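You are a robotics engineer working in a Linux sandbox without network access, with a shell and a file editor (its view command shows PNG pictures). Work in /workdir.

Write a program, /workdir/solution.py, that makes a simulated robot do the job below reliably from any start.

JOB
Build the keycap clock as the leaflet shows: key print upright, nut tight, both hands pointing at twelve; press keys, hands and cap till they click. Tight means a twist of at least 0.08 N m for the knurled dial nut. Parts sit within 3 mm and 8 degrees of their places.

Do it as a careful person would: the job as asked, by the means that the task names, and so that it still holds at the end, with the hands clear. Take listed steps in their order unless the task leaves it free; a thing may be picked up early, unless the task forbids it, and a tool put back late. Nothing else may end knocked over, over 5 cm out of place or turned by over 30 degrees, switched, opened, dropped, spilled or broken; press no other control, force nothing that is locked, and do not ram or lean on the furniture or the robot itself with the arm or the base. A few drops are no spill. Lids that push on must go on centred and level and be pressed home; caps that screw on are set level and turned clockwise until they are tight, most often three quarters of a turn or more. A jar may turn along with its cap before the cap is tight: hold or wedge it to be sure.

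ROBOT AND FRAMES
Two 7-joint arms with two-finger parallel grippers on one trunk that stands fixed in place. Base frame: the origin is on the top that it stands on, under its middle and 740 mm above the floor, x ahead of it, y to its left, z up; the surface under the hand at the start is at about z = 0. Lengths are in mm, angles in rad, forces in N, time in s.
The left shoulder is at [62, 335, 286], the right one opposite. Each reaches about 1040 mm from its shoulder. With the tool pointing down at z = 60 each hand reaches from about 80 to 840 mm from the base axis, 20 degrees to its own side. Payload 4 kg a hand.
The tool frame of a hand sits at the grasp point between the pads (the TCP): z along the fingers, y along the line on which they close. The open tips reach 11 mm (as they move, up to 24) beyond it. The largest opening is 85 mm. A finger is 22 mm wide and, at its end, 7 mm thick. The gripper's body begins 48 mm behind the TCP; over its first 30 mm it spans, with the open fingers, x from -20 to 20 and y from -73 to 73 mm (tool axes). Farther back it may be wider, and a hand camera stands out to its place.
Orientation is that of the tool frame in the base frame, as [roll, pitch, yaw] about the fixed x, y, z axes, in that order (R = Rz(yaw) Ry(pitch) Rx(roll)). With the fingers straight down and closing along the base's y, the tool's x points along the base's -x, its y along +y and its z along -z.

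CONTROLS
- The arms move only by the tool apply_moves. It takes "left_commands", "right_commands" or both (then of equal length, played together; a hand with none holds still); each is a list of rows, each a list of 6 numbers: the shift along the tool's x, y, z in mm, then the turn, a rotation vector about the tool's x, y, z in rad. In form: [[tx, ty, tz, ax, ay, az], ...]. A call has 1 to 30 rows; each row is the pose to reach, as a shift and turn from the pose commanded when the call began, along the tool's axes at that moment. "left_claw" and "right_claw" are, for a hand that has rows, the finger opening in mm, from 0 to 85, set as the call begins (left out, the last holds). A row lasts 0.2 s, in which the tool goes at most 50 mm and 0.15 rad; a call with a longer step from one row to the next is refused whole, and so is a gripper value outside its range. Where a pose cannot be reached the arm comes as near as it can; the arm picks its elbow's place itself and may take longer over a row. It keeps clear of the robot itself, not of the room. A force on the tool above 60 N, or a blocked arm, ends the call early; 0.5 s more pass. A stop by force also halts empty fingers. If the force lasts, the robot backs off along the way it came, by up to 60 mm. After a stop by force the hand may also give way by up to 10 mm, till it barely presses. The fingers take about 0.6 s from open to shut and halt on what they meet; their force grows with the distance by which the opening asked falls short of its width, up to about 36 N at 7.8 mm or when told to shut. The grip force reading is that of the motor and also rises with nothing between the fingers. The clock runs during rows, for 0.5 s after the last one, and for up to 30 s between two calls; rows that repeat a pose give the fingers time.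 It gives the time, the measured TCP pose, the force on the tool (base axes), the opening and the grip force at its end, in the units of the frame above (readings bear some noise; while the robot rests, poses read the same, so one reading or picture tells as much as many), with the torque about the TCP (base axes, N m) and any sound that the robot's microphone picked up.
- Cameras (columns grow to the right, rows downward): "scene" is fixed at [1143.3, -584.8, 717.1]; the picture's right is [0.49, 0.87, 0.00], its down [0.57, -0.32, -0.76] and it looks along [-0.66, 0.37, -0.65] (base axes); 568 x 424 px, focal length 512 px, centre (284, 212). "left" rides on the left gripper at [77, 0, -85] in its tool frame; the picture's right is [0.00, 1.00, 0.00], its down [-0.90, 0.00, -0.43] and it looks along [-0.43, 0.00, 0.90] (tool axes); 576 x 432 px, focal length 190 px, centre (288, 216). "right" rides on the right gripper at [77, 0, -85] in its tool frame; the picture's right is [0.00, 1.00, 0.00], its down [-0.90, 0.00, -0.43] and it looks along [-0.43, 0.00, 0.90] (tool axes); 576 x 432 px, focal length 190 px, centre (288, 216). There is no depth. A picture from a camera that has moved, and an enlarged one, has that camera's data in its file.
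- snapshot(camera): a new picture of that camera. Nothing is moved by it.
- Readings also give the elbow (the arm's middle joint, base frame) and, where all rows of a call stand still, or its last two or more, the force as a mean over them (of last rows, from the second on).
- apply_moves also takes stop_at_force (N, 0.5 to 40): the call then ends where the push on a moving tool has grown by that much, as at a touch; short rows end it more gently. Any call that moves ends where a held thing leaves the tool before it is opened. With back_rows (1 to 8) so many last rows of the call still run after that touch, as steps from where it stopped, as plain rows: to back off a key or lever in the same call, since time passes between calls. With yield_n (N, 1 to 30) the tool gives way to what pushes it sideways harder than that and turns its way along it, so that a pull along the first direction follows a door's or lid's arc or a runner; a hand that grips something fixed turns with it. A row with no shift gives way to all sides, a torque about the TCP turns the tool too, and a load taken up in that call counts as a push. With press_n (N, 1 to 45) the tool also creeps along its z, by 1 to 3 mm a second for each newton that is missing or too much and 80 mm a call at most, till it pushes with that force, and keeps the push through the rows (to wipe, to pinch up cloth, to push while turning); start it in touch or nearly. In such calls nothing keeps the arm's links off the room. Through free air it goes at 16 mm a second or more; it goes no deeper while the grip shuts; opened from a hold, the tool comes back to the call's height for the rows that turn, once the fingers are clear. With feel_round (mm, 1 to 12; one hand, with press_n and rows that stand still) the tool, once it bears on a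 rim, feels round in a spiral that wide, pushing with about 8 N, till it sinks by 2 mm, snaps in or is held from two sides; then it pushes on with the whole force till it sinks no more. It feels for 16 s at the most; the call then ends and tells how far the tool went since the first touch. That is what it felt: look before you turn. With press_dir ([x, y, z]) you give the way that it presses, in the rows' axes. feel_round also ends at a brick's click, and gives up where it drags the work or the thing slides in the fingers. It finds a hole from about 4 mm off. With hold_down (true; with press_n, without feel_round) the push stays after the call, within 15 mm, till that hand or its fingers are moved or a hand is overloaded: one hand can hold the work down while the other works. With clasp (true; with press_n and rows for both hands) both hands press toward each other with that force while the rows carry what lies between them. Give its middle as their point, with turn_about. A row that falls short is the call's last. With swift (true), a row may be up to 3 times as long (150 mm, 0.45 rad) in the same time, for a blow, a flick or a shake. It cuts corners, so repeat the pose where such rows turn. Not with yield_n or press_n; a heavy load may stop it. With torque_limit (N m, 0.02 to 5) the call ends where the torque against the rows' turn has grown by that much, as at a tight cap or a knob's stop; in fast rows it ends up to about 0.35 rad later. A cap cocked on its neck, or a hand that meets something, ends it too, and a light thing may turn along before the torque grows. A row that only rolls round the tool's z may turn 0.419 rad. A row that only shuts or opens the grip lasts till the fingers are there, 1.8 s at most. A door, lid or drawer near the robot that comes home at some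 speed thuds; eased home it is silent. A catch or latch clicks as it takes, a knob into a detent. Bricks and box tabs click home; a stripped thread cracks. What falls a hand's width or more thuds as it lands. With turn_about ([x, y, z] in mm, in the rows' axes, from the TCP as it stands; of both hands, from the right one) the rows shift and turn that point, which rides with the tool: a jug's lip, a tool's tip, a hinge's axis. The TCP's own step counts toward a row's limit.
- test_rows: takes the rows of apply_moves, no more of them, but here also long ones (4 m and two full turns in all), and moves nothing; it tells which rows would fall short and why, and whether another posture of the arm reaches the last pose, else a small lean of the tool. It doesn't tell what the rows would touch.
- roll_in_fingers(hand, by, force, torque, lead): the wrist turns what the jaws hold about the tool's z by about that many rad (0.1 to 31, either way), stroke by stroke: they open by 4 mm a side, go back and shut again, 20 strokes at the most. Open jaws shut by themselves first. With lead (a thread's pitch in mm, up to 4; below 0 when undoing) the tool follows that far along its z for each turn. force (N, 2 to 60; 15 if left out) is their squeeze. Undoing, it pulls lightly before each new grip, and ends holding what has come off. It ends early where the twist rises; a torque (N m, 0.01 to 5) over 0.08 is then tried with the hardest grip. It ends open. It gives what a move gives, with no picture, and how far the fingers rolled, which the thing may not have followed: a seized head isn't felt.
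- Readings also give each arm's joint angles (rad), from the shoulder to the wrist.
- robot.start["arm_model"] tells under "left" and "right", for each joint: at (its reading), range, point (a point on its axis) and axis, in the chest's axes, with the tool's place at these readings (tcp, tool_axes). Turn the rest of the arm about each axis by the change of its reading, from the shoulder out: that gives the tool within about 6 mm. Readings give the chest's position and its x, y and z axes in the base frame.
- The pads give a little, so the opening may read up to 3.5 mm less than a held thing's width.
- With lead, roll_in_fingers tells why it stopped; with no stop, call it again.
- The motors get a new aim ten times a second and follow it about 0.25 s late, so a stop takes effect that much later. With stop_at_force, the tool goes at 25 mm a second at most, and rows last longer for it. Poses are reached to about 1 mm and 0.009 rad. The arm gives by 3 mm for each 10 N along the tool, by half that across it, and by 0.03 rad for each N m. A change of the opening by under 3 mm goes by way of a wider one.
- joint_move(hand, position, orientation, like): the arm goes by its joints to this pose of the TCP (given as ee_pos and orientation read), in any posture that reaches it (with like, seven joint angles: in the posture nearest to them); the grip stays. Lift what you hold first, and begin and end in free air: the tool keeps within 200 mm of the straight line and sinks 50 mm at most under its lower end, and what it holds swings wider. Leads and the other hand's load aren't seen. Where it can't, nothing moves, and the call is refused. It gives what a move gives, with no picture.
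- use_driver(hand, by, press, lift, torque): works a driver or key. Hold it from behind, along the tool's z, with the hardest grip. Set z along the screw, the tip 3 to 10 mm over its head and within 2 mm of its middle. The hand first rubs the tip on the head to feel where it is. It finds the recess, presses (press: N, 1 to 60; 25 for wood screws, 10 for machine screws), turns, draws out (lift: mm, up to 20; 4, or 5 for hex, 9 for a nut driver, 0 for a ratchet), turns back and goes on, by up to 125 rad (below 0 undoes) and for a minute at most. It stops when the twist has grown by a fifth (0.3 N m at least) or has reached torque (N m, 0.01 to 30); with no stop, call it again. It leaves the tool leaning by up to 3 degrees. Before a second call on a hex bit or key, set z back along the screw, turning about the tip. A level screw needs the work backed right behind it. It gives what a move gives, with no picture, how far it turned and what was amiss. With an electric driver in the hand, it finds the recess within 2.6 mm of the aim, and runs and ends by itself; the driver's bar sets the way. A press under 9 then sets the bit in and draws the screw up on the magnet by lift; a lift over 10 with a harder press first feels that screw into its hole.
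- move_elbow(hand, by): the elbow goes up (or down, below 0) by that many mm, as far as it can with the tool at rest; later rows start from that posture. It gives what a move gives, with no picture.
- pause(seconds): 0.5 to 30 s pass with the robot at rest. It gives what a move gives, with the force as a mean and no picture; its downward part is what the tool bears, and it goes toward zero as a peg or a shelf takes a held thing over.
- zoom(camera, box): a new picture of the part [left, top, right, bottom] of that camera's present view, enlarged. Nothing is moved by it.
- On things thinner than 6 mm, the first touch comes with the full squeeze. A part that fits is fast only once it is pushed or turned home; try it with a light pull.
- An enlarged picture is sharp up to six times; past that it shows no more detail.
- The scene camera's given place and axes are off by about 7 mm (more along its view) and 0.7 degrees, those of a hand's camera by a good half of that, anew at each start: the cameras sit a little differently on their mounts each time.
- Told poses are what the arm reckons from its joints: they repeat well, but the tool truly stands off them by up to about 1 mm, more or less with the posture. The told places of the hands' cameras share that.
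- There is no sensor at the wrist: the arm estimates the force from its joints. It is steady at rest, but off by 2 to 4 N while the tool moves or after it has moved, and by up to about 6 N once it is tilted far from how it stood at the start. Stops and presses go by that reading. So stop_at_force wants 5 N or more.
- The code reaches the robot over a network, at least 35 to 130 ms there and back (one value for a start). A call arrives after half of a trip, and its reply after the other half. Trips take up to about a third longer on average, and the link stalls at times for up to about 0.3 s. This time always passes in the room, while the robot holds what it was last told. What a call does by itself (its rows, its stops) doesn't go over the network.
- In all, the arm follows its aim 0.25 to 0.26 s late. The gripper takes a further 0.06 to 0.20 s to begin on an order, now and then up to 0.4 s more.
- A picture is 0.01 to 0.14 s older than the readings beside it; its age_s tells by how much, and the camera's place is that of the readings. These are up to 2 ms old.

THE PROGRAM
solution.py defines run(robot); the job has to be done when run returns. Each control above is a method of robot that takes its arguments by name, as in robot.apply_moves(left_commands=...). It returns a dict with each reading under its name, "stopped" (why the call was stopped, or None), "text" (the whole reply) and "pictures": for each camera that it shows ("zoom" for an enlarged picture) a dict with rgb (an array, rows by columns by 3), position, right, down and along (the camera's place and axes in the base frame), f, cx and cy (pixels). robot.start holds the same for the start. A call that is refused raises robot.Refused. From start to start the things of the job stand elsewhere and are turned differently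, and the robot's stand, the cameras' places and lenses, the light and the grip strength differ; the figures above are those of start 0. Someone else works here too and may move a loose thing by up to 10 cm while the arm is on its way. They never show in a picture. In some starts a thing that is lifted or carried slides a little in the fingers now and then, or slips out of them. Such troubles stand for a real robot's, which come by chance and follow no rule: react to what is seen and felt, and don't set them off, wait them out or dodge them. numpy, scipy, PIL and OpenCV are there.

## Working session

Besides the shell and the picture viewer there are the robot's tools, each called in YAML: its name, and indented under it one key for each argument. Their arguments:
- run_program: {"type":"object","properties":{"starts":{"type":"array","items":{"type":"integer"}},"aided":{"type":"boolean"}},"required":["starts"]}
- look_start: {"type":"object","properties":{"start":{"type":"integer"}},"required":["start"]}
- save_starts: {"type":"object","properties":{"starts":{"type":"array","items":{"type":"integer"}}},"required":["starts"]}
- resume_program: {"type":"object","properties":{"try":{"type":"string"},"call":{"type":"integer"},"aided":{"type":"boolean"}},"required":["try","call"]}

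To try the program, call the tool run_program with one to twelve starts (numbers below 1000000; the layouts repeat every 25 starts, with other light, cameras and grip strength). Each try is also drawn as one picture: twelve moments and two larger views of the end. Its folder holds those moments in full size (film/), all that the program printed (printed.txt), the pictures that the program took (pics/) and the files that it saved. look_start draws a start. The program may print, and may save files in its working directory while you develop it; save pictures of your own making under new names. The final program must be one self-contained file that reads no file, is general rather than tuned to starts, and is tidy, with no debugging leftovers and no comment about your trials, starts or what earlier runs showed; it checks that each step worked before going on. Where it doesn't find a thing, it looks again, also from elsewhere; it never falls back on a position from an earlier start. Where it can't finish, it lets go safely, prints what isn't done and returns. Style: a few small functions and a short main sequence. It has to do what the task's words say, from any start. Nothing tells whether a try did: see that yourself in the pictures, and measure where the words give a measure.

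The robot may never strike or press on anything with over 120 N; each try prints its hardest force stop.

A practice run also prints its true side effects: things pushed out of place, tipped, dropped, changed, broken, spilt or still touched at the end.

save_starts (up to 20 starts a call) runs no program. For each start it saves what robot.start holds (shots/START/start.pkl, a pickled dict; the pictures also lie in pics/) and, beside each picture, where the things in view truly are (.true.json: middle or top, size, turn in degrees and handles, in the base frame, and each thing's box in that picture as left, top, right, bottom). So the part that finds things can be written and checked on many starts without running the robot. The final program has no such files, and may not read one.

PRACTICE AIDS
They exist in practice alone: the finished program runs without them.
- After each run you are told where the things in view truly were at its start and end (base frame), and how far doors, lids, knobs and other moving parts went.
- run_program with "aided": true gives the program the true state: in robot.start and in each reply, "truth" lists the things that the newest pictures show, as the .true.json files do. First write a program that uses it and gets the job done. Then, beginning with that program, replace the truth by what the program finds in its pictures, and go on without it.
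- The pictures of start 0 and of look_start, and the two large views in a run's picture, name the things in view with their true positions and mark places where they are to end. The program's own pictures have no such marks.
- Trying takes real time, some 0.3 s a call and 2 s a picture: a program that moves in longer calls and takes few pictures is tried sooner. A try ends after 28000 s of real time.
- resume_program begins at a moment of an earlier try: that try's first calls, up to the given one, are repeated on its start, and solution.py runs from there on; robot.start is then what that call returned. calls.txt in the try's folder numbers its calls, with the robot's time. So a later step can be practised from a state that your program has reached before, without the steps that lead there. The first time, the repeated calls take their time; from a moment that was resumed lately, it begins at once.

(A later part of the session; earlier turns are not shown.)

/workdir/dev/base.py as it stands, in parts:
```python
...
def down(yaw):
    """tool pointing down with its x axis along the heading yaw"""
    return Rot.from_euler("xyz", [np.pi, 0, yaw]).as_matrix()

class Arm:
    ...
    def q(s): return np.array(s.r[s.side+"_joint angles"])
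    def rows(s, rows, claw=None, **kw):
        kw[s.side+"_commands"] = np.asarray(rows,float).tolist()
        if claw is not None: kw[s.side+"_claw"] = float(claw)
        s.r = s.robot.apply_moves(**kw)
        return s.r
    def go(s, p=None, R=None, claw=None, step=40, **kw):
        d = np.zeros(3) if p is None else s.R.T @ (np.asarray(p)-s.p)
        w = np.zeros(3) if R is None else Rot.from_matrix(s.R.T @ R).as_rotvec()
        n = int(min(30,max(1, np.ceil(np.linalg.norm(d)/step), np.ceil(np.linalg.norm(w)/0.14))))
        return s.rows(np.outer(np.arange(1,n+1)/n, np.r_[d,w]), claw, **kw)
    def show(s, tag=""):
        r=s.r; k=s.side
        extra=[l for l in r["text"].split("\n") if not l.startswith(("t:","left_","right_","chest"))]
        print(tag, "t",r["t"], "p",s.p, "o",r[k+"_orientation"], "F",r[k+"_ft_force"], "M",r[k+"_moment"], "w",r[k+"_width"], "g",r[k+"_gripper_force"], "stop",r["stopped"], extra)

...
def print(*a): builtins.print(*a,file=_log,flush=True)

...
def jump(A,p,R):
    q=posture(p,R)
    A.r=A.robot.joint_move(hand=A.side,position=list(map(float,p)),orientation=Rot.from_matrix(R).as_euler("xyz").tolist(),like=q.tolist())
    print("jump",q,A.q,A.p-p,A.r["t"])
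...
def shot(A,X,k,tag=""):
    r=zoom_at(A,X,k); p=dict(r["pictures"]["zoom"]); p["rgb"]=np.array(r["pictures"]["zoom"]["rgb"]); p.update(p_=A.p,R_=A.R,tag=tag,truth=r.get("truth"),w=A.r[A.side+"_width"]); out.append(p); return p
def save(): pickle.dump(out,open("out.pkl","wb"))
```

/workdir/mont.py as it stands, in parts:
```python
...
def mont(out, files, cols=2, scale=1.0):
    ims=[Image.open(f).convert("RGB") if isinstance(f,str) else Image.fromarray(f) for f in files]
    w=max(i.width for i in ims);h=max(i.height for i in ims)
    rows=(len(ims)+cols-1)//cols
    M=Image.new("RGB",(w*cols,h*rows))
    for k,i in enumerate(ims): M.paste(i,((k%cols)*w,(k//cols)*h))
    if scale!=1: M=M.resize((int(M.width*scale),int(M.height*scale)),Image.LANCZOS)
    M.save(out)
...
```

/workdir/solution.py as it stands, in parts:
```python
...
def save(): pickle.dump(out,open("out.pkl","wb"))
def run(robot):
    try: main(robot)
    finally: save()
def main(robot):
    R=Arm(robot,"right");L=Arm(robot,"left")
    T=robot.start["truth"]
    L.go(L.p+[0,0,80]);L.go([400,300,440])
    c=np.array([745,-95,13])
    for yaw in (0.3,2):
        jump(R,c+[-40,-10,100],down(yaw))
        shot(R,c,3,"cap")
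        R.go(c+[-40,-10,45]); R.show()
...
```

View /workdir/tmp/a.png

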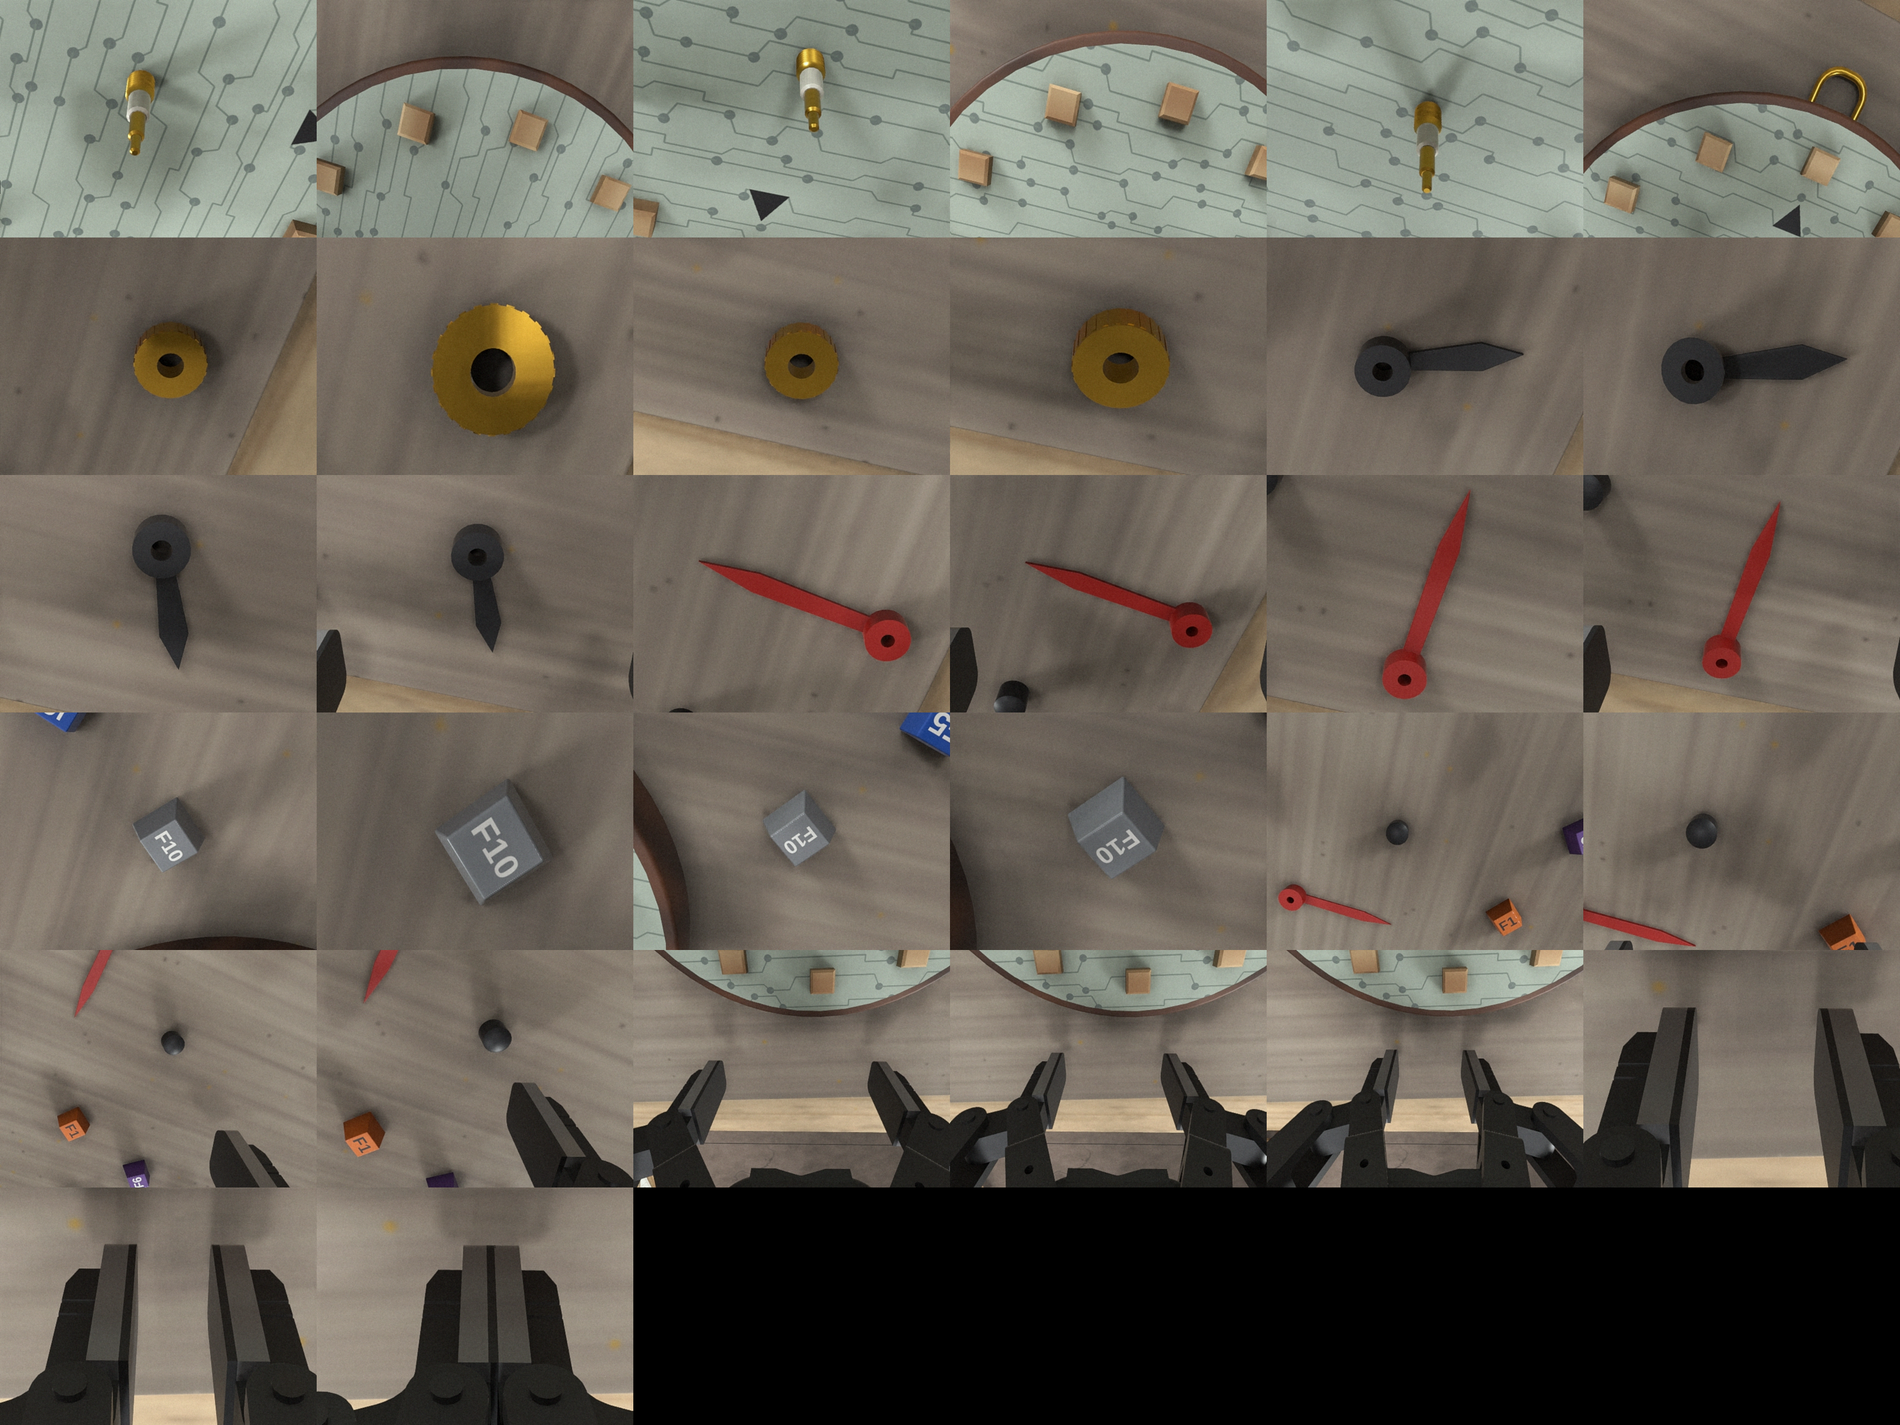

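```bash
cd /workdir && cat > dev/cal0.py <<'EOF'
import json,glob,pickle,numpy as np,cv2
from PIL import Image
from scipy.spatial.transform import Rotation as Rot
from scipy.optimize import least_squares
from scipy.spatial import cKDTree
from scipy import ndimage
np.set_printoptions(precision=3,suppress=True,linewidth=200)
def load(d):
    P=[]
    for f in sorted(glob.glob(d+"/pics/*zoom.json")):
        p=json.load(open(f));p["rgb"]=np.array(Image.open(f[:-4]+"png").convert("RGB"));P.append(p)
    return P
def cam(p,x):
    R=np.array([p["right"],p["down"],p["along"]]).T
    return R@Rot.from_rotvec(x[3:6]).as_matrix(),np.array(p["position"])+R@x[:3]
def proj(p,X,x):
    R,t=cam(p,x);c=(X-t)@R;n=c[...,:2]/c[...,2:]
    n=n*(1+x[6]+x[7]*(n**2).sum(-1,keepdims=True))+x[8:10]
    return n*p["f"]+[p["cx"],p["cy"]]
def back(p,uv,z,x):
    R,t=cam(p,x);n0=(np.asarray(uv)-[p["cx"],p["cy"]])/p["f"]-x[8:10];n=n0
    for i in range(5): n=n0/(1+x[6]+x[7]*(n**2).sum(-1,keepdims=True))
    d=np.c_[n,np.ones(len(n))]@R.T
    return t+d*((z-t[2])/d[:,2:])
def rect(p,c,z,half,s,x):
    g=np.arange(-half,half,s);X,Y=np.meshgrid(g+c[0],g+c[1])
    uv=proj(p,np.dstack([X,Y,0*X+z]),x).astype(np.float32)
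    return cv2.remap(p["rgb"],uv[...,0],uv[...,1],cv2.INTER_CUBIC)
def dots(p,c,z,x):
    s=.25;im=rect(p,c,z,110,s,x).astype(np.float32)
    g=np.log(im[...,1]+5)
    t=np.zeros((25,25),np.float32);cv2.circle(t,(12,12),7,-1,-1);t=cv2.GaussianBlur(t,(0,0),1)
    m=cv2.matchTemplate(g,t,cv2.TM_CCOEFF_NORMED)
    pk=np.argwhere((m==ndimage.maximum_filter(m,9))&(m>.8));o=[]
    for v,u in pk:
        if im[v+12,u+12,1]<im[v+12,u+12,0] or not(0<v<m.shape[0]-1 and 0<u<m.shape[1]-1): continue
        du=.5*(m[v,u-1]-m[v,u+1])/(m[v,u-1]+m[v,u+1]-2*m[v,u]);dv=.5*(m[v-1,u]-m[v+1,u])/(m[v-1,u]+m[v+1,u]-2*m[v,u])
        o.append([c[0]-110+(u+12+du)*s,c[1]-110+(v+12+dv)*s,z])
    return np.array(o)
if __name__=="__main__":
    P=load("runs/005_start0")[:15];x=np.zeros(10);c=[526,-135];z=33
    D=[dots(p,c,z,x) for p in P];print([len(d) for d in D])
    UV=[proj(p,d,x) for p,d in zip(P,D)]
    tr=cKDTree(D[0]);M=[]
    for d in D:
        df=(D[0][None]-d[:,None]).reshape(-1,3);df=df[np.linalg.norm(df,axis=1)<20]
        n=cKDTree(df).query_ball_point(df,1.2,return_length=True);sh=df[n.argmax()]
        e,j=tr.query(d+sh);ok=e<1.5
        H,_=cv2.findHomography(d[ok,:2],D[0][j[ok],:2],cv2.RANSAC,.5)
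        e,j=cKDTree(D[0][:,:2]).query(cv2.perspectiveTransform(d[None,:,:2],H)[0]);ok=e<.5
        M.append((np.where(ok)[0],j[ok]));print(sh,ok.sum(),e[ok].std())
    def res(y,split=False):
        W=[back(p,uv[i],y[10],y)[:,:2] for p,uv,(i,j) in zip(P,UV,M)]
        S=np.zeros((len(D[0]),2));N=np.zeros(len(D[0]))
        for w,(i,j) in zip(W,M): S[j]+=w;N[j]+=1
        r=[w-S[j]/N[j,None] for w,(i,j) in zip(W,M)]
        return r if split else np.concatenate(r).ravel()
    for free in ([0,1,2,3,4,5,10],[0,1,2,3,4,5,6,10],[0,1,2,3,4,5,6,7,10],list(range(11))):
        y=np.r_[np.zeros(10),z]
        def f(v): y[free]=v;return res(y)
        r=least_squares(f,y[free].copy(),x_scale="jac");f(r.x)
        print(y,np.sqrt((r.fun**2).mean()));print(np.array([np.r_[q.mean(0),q.std(0)] for q in res(y,True)]).T)
        np.save(f"tmp/cal{len(free)}.npy",y)
EOF
python3 dev/cal0.py
```

```text
[71, 74, 72, 72, 73, 71, 74, 74, 71, 17, 11, 15, 20, 19, 9]
[0. 0. 0.] 71 2.9894423066301334e-14
[2.187 4.248 0.   ] 68 0.03003974678153895
[0.011 7.251 0.   ] 67 0.025734342686390597
[-2.799  6.798  0.   ] 66 0.03325618633459808
[-4.425  2.496  0.   ] 67 0.030392447055732588
[0.073 0.073 0.   ] 67 0.0320945217457291
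[-0.427 -0.276  0.   ] 70 0.034357612641957046
[2.583 3.895 0.   ] 68 0.029925537271350958
[-4.044  2.816  0.   ] 65 0.028432201873274658
[0.291 0.157 0.   ] 17 0.01892065479991162
[ 0.12  -0.272  0.   ] 11 0.02111170463604206
[1.984 3.866 0.   ] 14 0.02863331731198112
[1.916 3.622 0.   ] 19 0.018666094394176543
[-4.121  1.814  0.   ] 18 0.07162702777763559
[-3.979  2.013  0.   ] 9 0.023638550114204175
[-2.908  0.051 -2.687  0.002 -0.002 -0.009  0.     0.     0.     0.    33.214] 0.21986376212182634
[[-0.242  0.272  0.137 -0.077  0.038 -0.144  0.18  -0.131  0.004 -0.15  -0.234 -0.071  0.004  0.226 -0.027]
 [-0.145 -0.121  0.03  -0.023  0.183 -0.243  0.496  0.118 -0.392 -0.096  0.152  0.003  0.269 -0.055  0.065]
 [ 0.046  0.078  0.125  0.047  0.067  0.102  0.182  0.061  0.074  0.023  0.035  0.117  0.051  0.078  0.044]
 [ 0.057  0.112  0.051  0.111  0.069  0.079  0.098  0.053  0.083  0.038  0.037  0.171  0.056  0.072  0.045]]
[-2.906  0.052 -2.758  0.002 -0.002 -0.009  0.001  0.     0.     0.    33.209] 0.2198395274311554
[[-0.241  0.271  0.136 -0.077  0.039 -0.144  0.182 -0.131  0.004 -0.15  -0.243 -0.07   0.006  0.226 -0.031]
 [-0.145 -0.12   0.031 -0.023  0.183 -0.243  0.497  0.119 -0.392 -0.097  0.145  0.002  0.258 -0.054  0.074]
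 [ 0.047  0.078  0.126  0.049  0.066  0.103  0.182  0.061  0.074  0.023  0.036  0.115  0.047  0.079  0.049]
 [ 0.058  0.113  0.051  0.111  0.07   0.08   0.1    0.053  0.082  0.036  0.034  0.171  0.056  0.072  0.044]]
[-2.943  0.23  -3.411  0.003 -0.002 -0.009  0.003  0.022  0.     0.    33.211] 0.21888562726150962
[[-0.238  0.271  0.13  -0.076  0.043 -0.146  0.178 -0.134  0.004 -0.128 -0.258 -0.063  0.02   0.227 -0.049]
 [-0.145 -0.112  0.029 -0.026  0.184 -0.242  0.491  0.12  -0.387 -0.091  0.129  0.002  0.239 -0.053  0.093]
 [ 0.049  0.075  0.131  0.049  0.071  0.1    0.181  0.058  0.076  0.044  0.044  0.127  0.031  0.084  0.081]
 [ 0.056  0.115  0.048  0.114  0.07   0.079  0.111  0.046  0.085  0.033  0.027  0.206  0.057  0.098  0.041]]
[-2.959  0.232 -3.368  0.003 -0.002 -0.009  0.003  0.02  -0.     0.    33.208] 0.2188684704450691
[[-0.238  0.271  0.13  -0.076  0.044 -0.147  0.178 -0.135  0.005 -0.13  -0.257 -0.061  0.022  0.225 -0.052]
 [-0.145 -0.112  0.029 -0.026  0.185 -0.242  0.491  0.12  -0.387 -0.094  0.124  0.002  0.242 -0.053  0.091]
 [ 0.048  0.075  0.132  0.049  0.071  0.1    0.18   0.057  0.076  0.042  0.043  0.125  0.032  0.083  0.081]
 [ 0.056  0.116  0.048  0.113  0.069  0.079  0.113  0.045  0.086  0.032  0.025  0.204  0.056  0.095  0.041]]
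```

```bash
cd /workdir && cat > dev/meas.py <<'EOF'
from cal0 import *
from scipy.spatial import ConvexHull
import sys; sys.path.insert(0,"/workdir"); from mont import mont
x=np.load("tmp/cal7.npy")
P=load("runs/005_start0")+load("runs/006_start0")
def ring(r,z,n=32,c=(0,0)):
    a=np.arange(n)*2*np.pi/n;return np.c_[c[0]+r*np.cos(a),c[1]+r*np.sin(a),np.full(n,z)]
def sq(h,z,c=(0,0)): return np.array([[c[0]+i*h,c[1]+j*h,z] for i in(-1,1) for j in (-1,1)])
def samples(V,p):
    H=ConvexHull(V);t=cam(p,x)[1];front=H.equations[:,:3]@t+H.equations[:,3]>0;o=[];uv=proj(p,V,x)
    for f in np.where(front)[0]:
        for k,g in enumerate(H.neighbors[f]):
            if not front[g] or (g>f and H.equations[f,:3]@H.equations[g,:3]<.8):
                i,j=np.delete(H.simplices[f],k);d=uv[j]-uv[i];L=np.linalg.norm(d);n=max(1,int(L/3))
                for s in (np.arange(n)+.5)/n:o.append((i,j,s,d[1]/L,-d[0]/L))
    o=np.array(o);return o[:,0].astype(int),o[:,1].astype(int),o[:,2:3],o[:,3:]
def fit(shape,y,views,rs=(14,8,5,3,2,2)):
    def world(y): return [v@Rot.from_euler("z",y[2]).as_matrix().T+[y[0],y[1],0] for v in shape(*y[3:])]
    for r in rs:
        T=[]
        for p in views:
            im=cv2.GaussianBlur(np.sqrt(p["rgb"].astype(np.float32)),(0,0),.8)
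            for k,V in enumerate(world(y)):
                i,j,s,n=samples(V,p);uv=proj(p,V[i]*(1-s)+V[j]*s,x);o=np.arange(-r-.5,r+.51,.25)
                g=(uv[:,None]+n[:,None]*o[None,:,None]).astype(np.float32);pr=cv2.remap(im,g[...,0],g[...,1],cv2.INTER_CUBIC)
                e=np.linalg.norm(pr[:,4:]-pr[:,:-4],axis=2);b=e.argmax(1);w=np.minimum(e.max(1)/.5,1)*((uv>r+2)&(uv<[574-r,430-r])).all(1)
                T.append((p,k,i,j,s,n,uv+n*o[b+2,None],w))
        def res(y):
            W=world(y);return np.concatenate([w*((proj(p,W[k][i]*(1-s)+W[k][j]*s,x)-t)*n).sum(1) for p,k,i,j,s,n,t,w in T])
        R=least_squares(res,y,loss="cauchy",f_scale=r/5);y=R.x
    print(y,np.degrees(y[2]),np.median(abs(R.fun)))
    p=views[-1];uv=np.concatenate([proj(p,V[i]*(1-s)+V[j]*s,x) for V in world(y) for i,j,s,n in [samples(V,p)]])
    uv=uv[((uv>0)&(uv<[576,432])).all(1)];c=(uv.min(0)+uv.max(0))/2;k=400/np.ptp(uv,axis=0).max()
    im=cv2.warpAffine(p["rgb"],np.array([[k,0,225-k*c[0]],[0,k,225-k*c[1]]]),(450,450),flags=cv2.INTER_CUBIC)
    for u in (uv-c)*k+225: cv2.circle(im,tuple(int(round(a)) for a in u),1,(0,255,255),-1)
    ims.append(im);return y
if __name__=="__main__":
  ims=[]
  A=np.radians(30*np.arange(12))
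  y=fit(lambda R,h,z,h2,z2:[np.r_[sq(h,33.2,c),sq(h,z,c),sq(h2,z2,c)] for c in zip(R*np.sin(A),R*np.cos(A))],[526,-135,.035,80,5.5,37.5,5,38.2],P[:5]+[P[10],P[14],P[12]],rs=(5,3,2,1.5))
  fit(lambda r1,z1,r2,z2,r3,z3,r4,z4:[np.r_[ring(r1,33.2),ring(r1,z1)],np.r_[ring(r2,z1),ring(r2,z2)],np.r_[ring(r3,z2),ring(r3,z3)],np.r_[ring(r4,z3),ring(r4,z4)]],[*y[:3],4,43,3,51,2,60,1.3,67],[P[9],P[11],P[13]],rs=(5,3,2,2))
  fit(lambda r,z0,z1,r2:[np.r_[ring(r,z0),ring(r,z1)],np.r_[ring(r2,z1-.01),ring(r2,z1)]],[367,-46,0,11.2,9.3,18.3,4],P[15:19])
  hand=lambda r,z0,z1,r2,L,w0,w1,l1,zb:[np.r_[ring(r,z0),ring(r,z1)],np.r_[ring(r2,z1-.01),ring(r2,z1)],np.array([[a,b,z] for a,b in [(w0,r),(-w0,r),(w1,l1),(-w1,l1),(0,L)] for z in (zb-.5,zb)])]
  a=np.radians(24);fit(hand,[294+18.5*np.sin(a),-68-18.5*np.cos(a),a,9,9.3,17.5,3,46,2.5,4.5,33,11],P[19:23])
  a=np.radians(178);fit(hand,[678+29.5*np.sin(a),-52-29.5*np.cos(a),a,7.5,9.3,17.5,2,66.5,2.5,3.5,48,11],P[23:27])
  fit(lambda a,z0,b,z1:[np.r_[sq(a,z0),sq(b,z1)]],[402,-215,np.radians(54),9,9.3,6.7,22.3],P[27:31])
  W=[]
  for p in P[31:35]:
    m=(cv2.GaussianBlur(p["rgb"].max(2),(0,0),8)[100:230,150:400]);v,u=np.unravel_index(m.argmin(),m.shape);W.append(back(p,[[u+150,v+100]],14,x)[0])
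  print(np.array(W))
  fit(lambda r,z0,z1,z2:[np.r_[ring(r,z0),ring(r,z1),[[0,0,z2]]]],[*np.mean(W,0)[:2],0,7,9.3,18,20],P[31:35])
  mont("tmp/a.png",ims,4)
EOF
python3 dev/meas.py
```

```text
[ 526.309 -134.447    0.047   79.957    5.015   33.02     5.01    36.866] 2.700237297642374 0.18471558758237527
[ 526.292 -134.295   -0.817    6.544   42.952    3.94    51.008    2.871   59.68     1.942   66.793] -46.82237177537426 0.38048309553154125
[367.366 -45.617   0.06   11.649   9.038  17.433   4.226] 3.4091888109337822 0.9397577164924418
[301.907 -84.212   0.432   8.915   9.042  17.512   3.193  45.899   3.303   5.132  31.777  10.438] 24.768038258323642 0.7220726304913754
[679.669 -22.178   3.121   7.411   9.136  17.6     2.231  65.806   3.      3.516  45.875  10.707] 178.80853557402918 0.6693964175551457
[ 402.706 -215.089    0.939    8.839   10.103    6.591   22.163] 53.81527514128427 0.515364987444878
[[741.358 -73.339  14.   ]
 [735.856 -74.506  14.   ]
 [737.434 -72.847  14.   ]
 [735.564 -72.136  14.   ]]
[739.795 -75.974  -0.065   6.553   9.058  17.949  20.   ] -3.7289227837206838 0.3440981226646693
```

View /workdir/tmp/a.png

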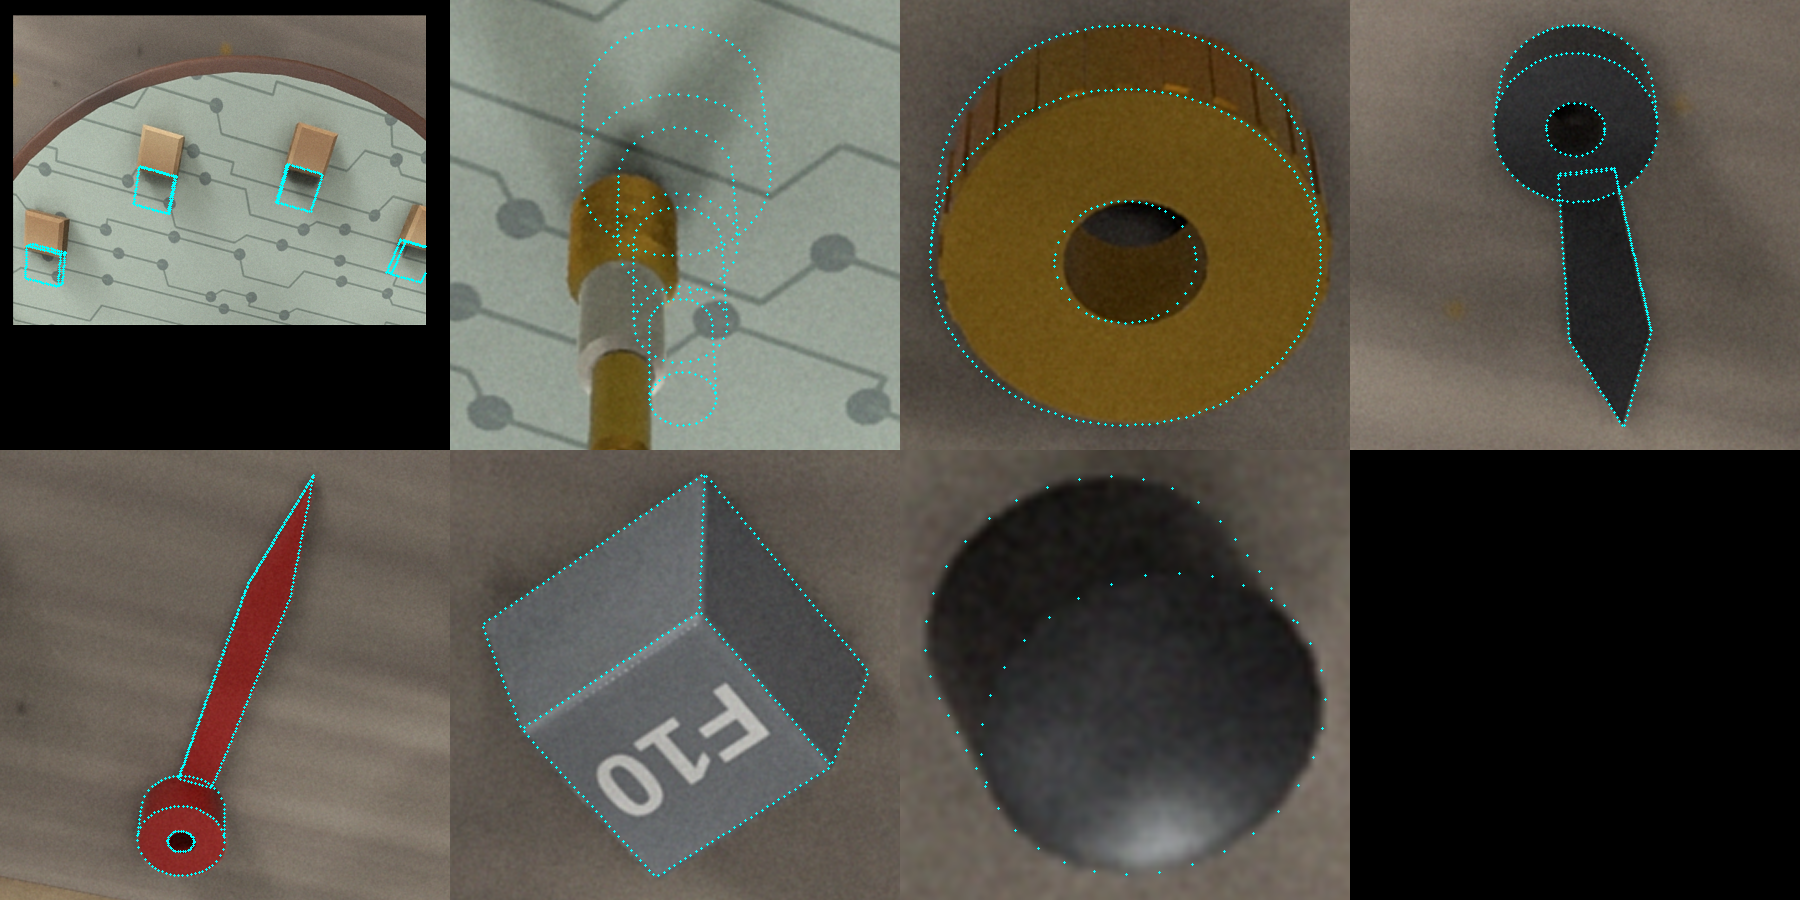

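```bash
cd /workdir && cat > dev/meas2.py <<'EOF'
import meas
from meas import *
meas.ims=ims=[]
A=np.radians(30*np.arange(12))
y=fit(lambda R,h,z,h2,z2:[np.r_[sq(h,33.2,c),sq(h,z,c),sq(h2,z2,c)] for c in zip(R*np.sin(A),R*np.cos(A))],[526.6,-144.4,.04,80,5.5,37.5,5,38.2],P[:5]+[P[10],P[14],P[12]],rs=(5,3,2,1.5,1.5))
fit(lambda r1,z1,r2,z2,r3,z3,r4,z4:[np.r_[ring(r1,33.2),ring(r1,z1)],np.r_[ring(r2,z1),ring(r2,z2)],np.r_[ring(r3,z2),ring(r3,z3)],np.r_[ring(r4,z3),ring(r4,z4)]],[*y[:3],4,43,3,51,2,60,1.3,67],[P[9],P[11],P[13]],rs=(5,3,2,2))
ims.append(cv2.resize(P[12]["rgb"][130:260,150:280],(450,450),interpolation=cv2.INTER_CUBIC))
ims.append(rect(P[0],y,33.2,112.5,.5,x)[::-1].copy())
mont("tmp/a.png",ims,4)
EOF
python3 dev/meas2.py
```

```text
[ 526.98  -144.71     0.046   79.763    5.511   37.523    5.5     36.159] 2.646234324857085 0.2387456255562035
[ 526.87  -144.676    0.43     3.822   43.252    3.103   51.778    1.984   60.727    1.143   66.351] 24.66305835085072 0.6765080824711578
```

View /workdir/tmp/a.png

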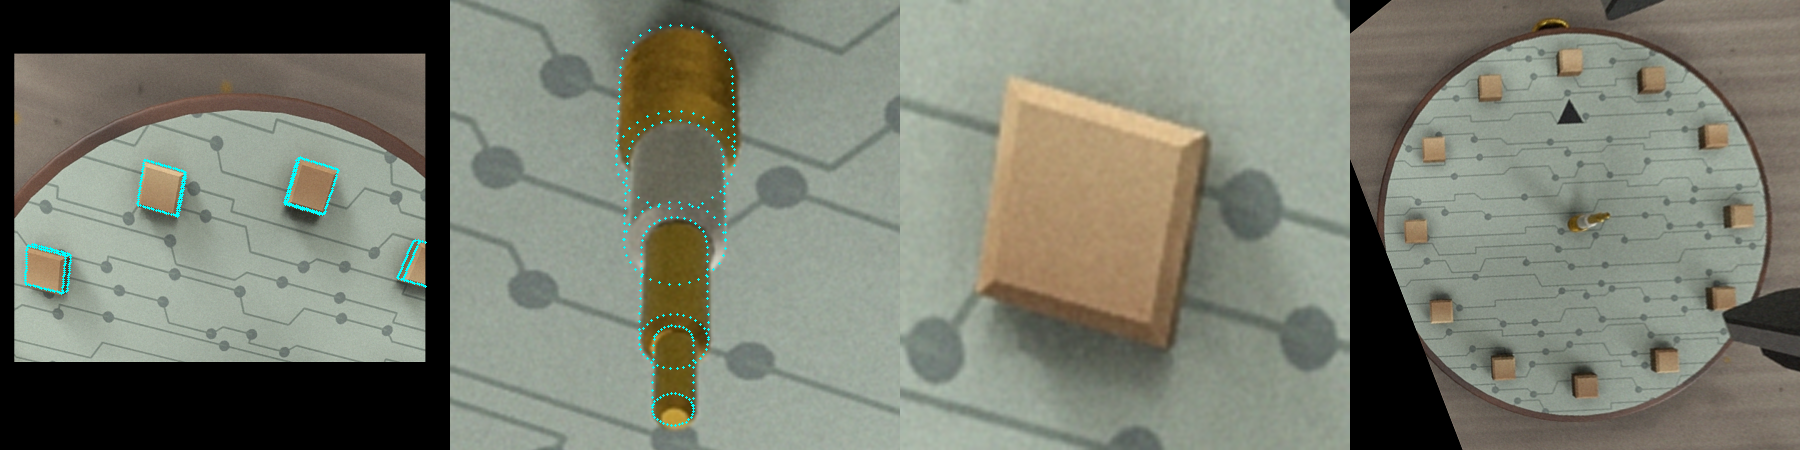

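```bash
cd /workdir && python3 - <<'EOF'
s=open("dev/base.py").read()
s=s.replace('''if not l.startswith(("t:","left_","right_","chest"))]''','''if not l.startswith(("t:","left_","right_","chest","right joints allow","left joints allow")) and l!=r["stopped"]]''')
s+='''
def run(robot):
    try: main(robot)
    finally: save()
def fine(A,p,R,tag=""):
    for i in range(3):
        A.go(p,R); e=A.p-p; print("  fine",tag,e,Rot.from_matrix(A.R@R.T).as_rotvec()*1000)
        if np.linalg.norm(e)<.3: break
def truth(pic,c):
    t=min(pic["truth"],key=lambda t:np.linalg.norm(np.array(t["centre"])-c)+(100 if "round" in t["name"] else 0)); print("   truth",t,[(u["centre"],u["yaw"]) for u in pic["truth"] if "round" in u["name"]])
'''
open("dev/base.py","w").write(s)
EOF
cat > dev/e4.py <<'EOF'
def main(robot):
    R=Arm(robot,"right");L=Arm(robot,"left")
    L.go(L.p+[0,0,80]);L.go([400,300,440])
    C=np.array([526.9,-144.7,33.2]);Y=np.radians(2.6);Z=np.array([0,0,1.])
    def pick(c,yaw,w):
        c=np.array([*c,9.2]);Rt=down(yaw)
        jump(R,c+100*Z,Rt);R.go(c+45*Z,Rt,claw=w+12);fine(R,c+25.4*Z,Rt)
        R.rows(np.zeros((3,6)),claw=0);R.show("grip")
        R.go(c+110*Z);R.show("lift")
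        truth(shot(R,R.p-19*Z,6,"held"),R.p-19*Z)
    def hover(c,yaw,h):
        Rt=down(yaw);jump(R,c*[1,1,0]+120*Z,Rt);fine(R,c+(25.4+h)*Z,Rt);truth(shot(R,R.p-22*Z,6,"hover"),R.p-19*Z)
    def press(fs):
        for f in fs:
            R.rows(np.zeros((8,6)),press_n=f);R.show("press %s"%f)
            if "click" in R.r["text"]: break
        truth(shot(R,R.p-22*Z,6,"pressed"),R.p-19*Z)
    def release(w):
        p=R.p;R.rows(np.zeros((2,6)),claw=w+12);R.show("open");R.go(R.p*[1,1,0]+120*Z);truth(shot(R,p-22*Z,6,"after"),p-19*Z)
    pick([402.7,-215.1],np.radians(53.8),18)
    a=Y-np.radians(300);hover(C+80*np.array([-np.sin(a),np.cos(a),0]),Y,8);press([6,10,15,20,30]);release(18)
    pick([367.4,-45.6],1.5,23)
    hover(C,1.5,37);hover2=C+(25.4+14)*Z;R.go(hover2,stop_at_force=6);R.show("down");press([6])
    for i in range(3):
        R.r=robot.roll_in_fingers(hand="right",by=12,torque=0.1,lead=1.0);R.show("roll");truth(shot(R,R.p-22*Z,6,"rolled"),R.p-19*Z)
        if "twist" in R.r["text"]: break
    release(23)
    pick([301.9,-84.2],np.radians(114.8),18)
    hover(C,Y+np.pi/2,37);R.go(C+(25.4+21)*Z,stop_at_force=6);R.show("down");press([6,10,15,20,30]);release(18)
    pick([679.7,-22.2],np.radians(268.8),15)
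    hover(C,Y+np.pi/2,37);R.go(C+(25.4+29)*Z,stop_at_force=6);R.show("down");press([6,10,15,20,30]);release(15)
    pick([739.8,-76],0,13)
    hover(C,Y+np.pi/2,37);press([6,10,15,20,30]);release(13)
EOF
cat dev/base.py dev/e4.py > solution.py
```

```text
(no output)
```

run_program:
  starts: [0]
  aided: true

```text
start 0: the program crashed; ended at 288 s after 93 calls; force stops 0; side effects: none; picture: runs/007_start0/film.png
truly, at the start (base frame, mm): round clock dial middle [526.0, -135.0, 38.0], turned 2.0 degrees; function keycap middle [707.0, -159.0, 16.0], turned -38.0 degrees; function keycap middle [322.0, -296.0, 16.0], turned 172.0 degrees; function keycap middle [823.0, -278.0, 16.0], turned 52.0 degrees; function keycap middle [164.0, -198.0, 16.0], turned -52.0 degrees; function keycap middle [371.0, -262.0, 16.0], turned -13.0 degrees; function keycap middle [770.0, -181.0, 16.0], turned 133.0 degrees; function keycap middle [324.0, -149.0, 16.0], turned 19.0 degrees; function keycap middle [831.0, -201.0, 16.0], turned -88.0 degrees; function keycap middle [674.0, -299.0, 16.0], turned -9.0 degrees; function keycap middle [402.0, -215.0, 16.0], turned 54.0 degrees; function keycap middle [750.0, -246.0, 16.0], turned 4.0 degrees; function keycap middle [160.0, -257.0, 16.0], turned -153.0 degrees; knurled dial nut middle [367.0, -46.0, 14.0], turned 125.0 degrees; hour hand middle [294.0, -68.0, 13.0], turned 24.0 degrees; minute hand middle [678.0, -52.0, 13.0], turned 178.0 degrees
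truly, at the end (base frame, mm): round clock dial middle [526.0, -135.0, 38.0], turned 1.0 degrees; function keycap middle [707.0, -158.0, 16.0], turned -38.0 degrees; function keycap middle [322.0, -295.0, 16.0], turned 172.0 degrees; function keycap middle [823.0, -278.0, 16.0], turned 52.0 degrees; function keycap middle [164.0, -198.0, 16.0], turned -52.0 degrees; function keycap middle [371.0, -261.0, 16.0], turned -13.0 degrees; function keycap middle [770.0, -181.0, 16.0], turned 133.0 degrees; function keycap middle [324.0, -149.0, 16.0], turned 19.0 degrees; function keycap middle [831.0, -201.0, 16.0], turned -88.0 degrees; function keycap middle [675.0, -299.0, 16.0], turned -9.0 degrees; function keycap middle [456.0, -107.0, 40.0], turned 1.0 degrees; function keycap middle [751.0, -246.0, 16.0], turned 4.0 degrees; function keycap middle [161.0, -257.0, 16.0], turned -153.0 degrees; knurled dial nut middle [526.0, -145.0, 39.0], turned 51.0 degrees; hour hand middle [525.0, -126.0, 48.0], turned 3.0 degrees; minute hand middle [524.0, -116.0, 54.0], turned 3.0 degrees
Traceback (most recent call last):
  File "solution.py", line 69, in run
    try: main(robot)
         ~~~~^^^^^^^
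  File "solution.py", line 108, in main
    pick([739.8,-76],0,13)
    ~~~~^^^^^^^^^^^^^^^^^^
  File "solution.py", line 83, in pick
    jump(R,c+100*Z,Rt);R.go(c+45*Z,Rt,claw=w+12);fine(R,c+25.4*Z,Rt)
    ~~~~^^^^^^^^^^^^^^
  File "solution.py", line 60, in jump
    A.r=A.robot.joint_move(hand=A.side,position=list(map(float,p)),orientation=Rot.from_matrix(R).as_euler("xyz").tolist(),like=q.tolist())
                                                                                                                                ^^^^^^^^
AttributeError: 'NoneType' object has no attribute 'tolist'
```

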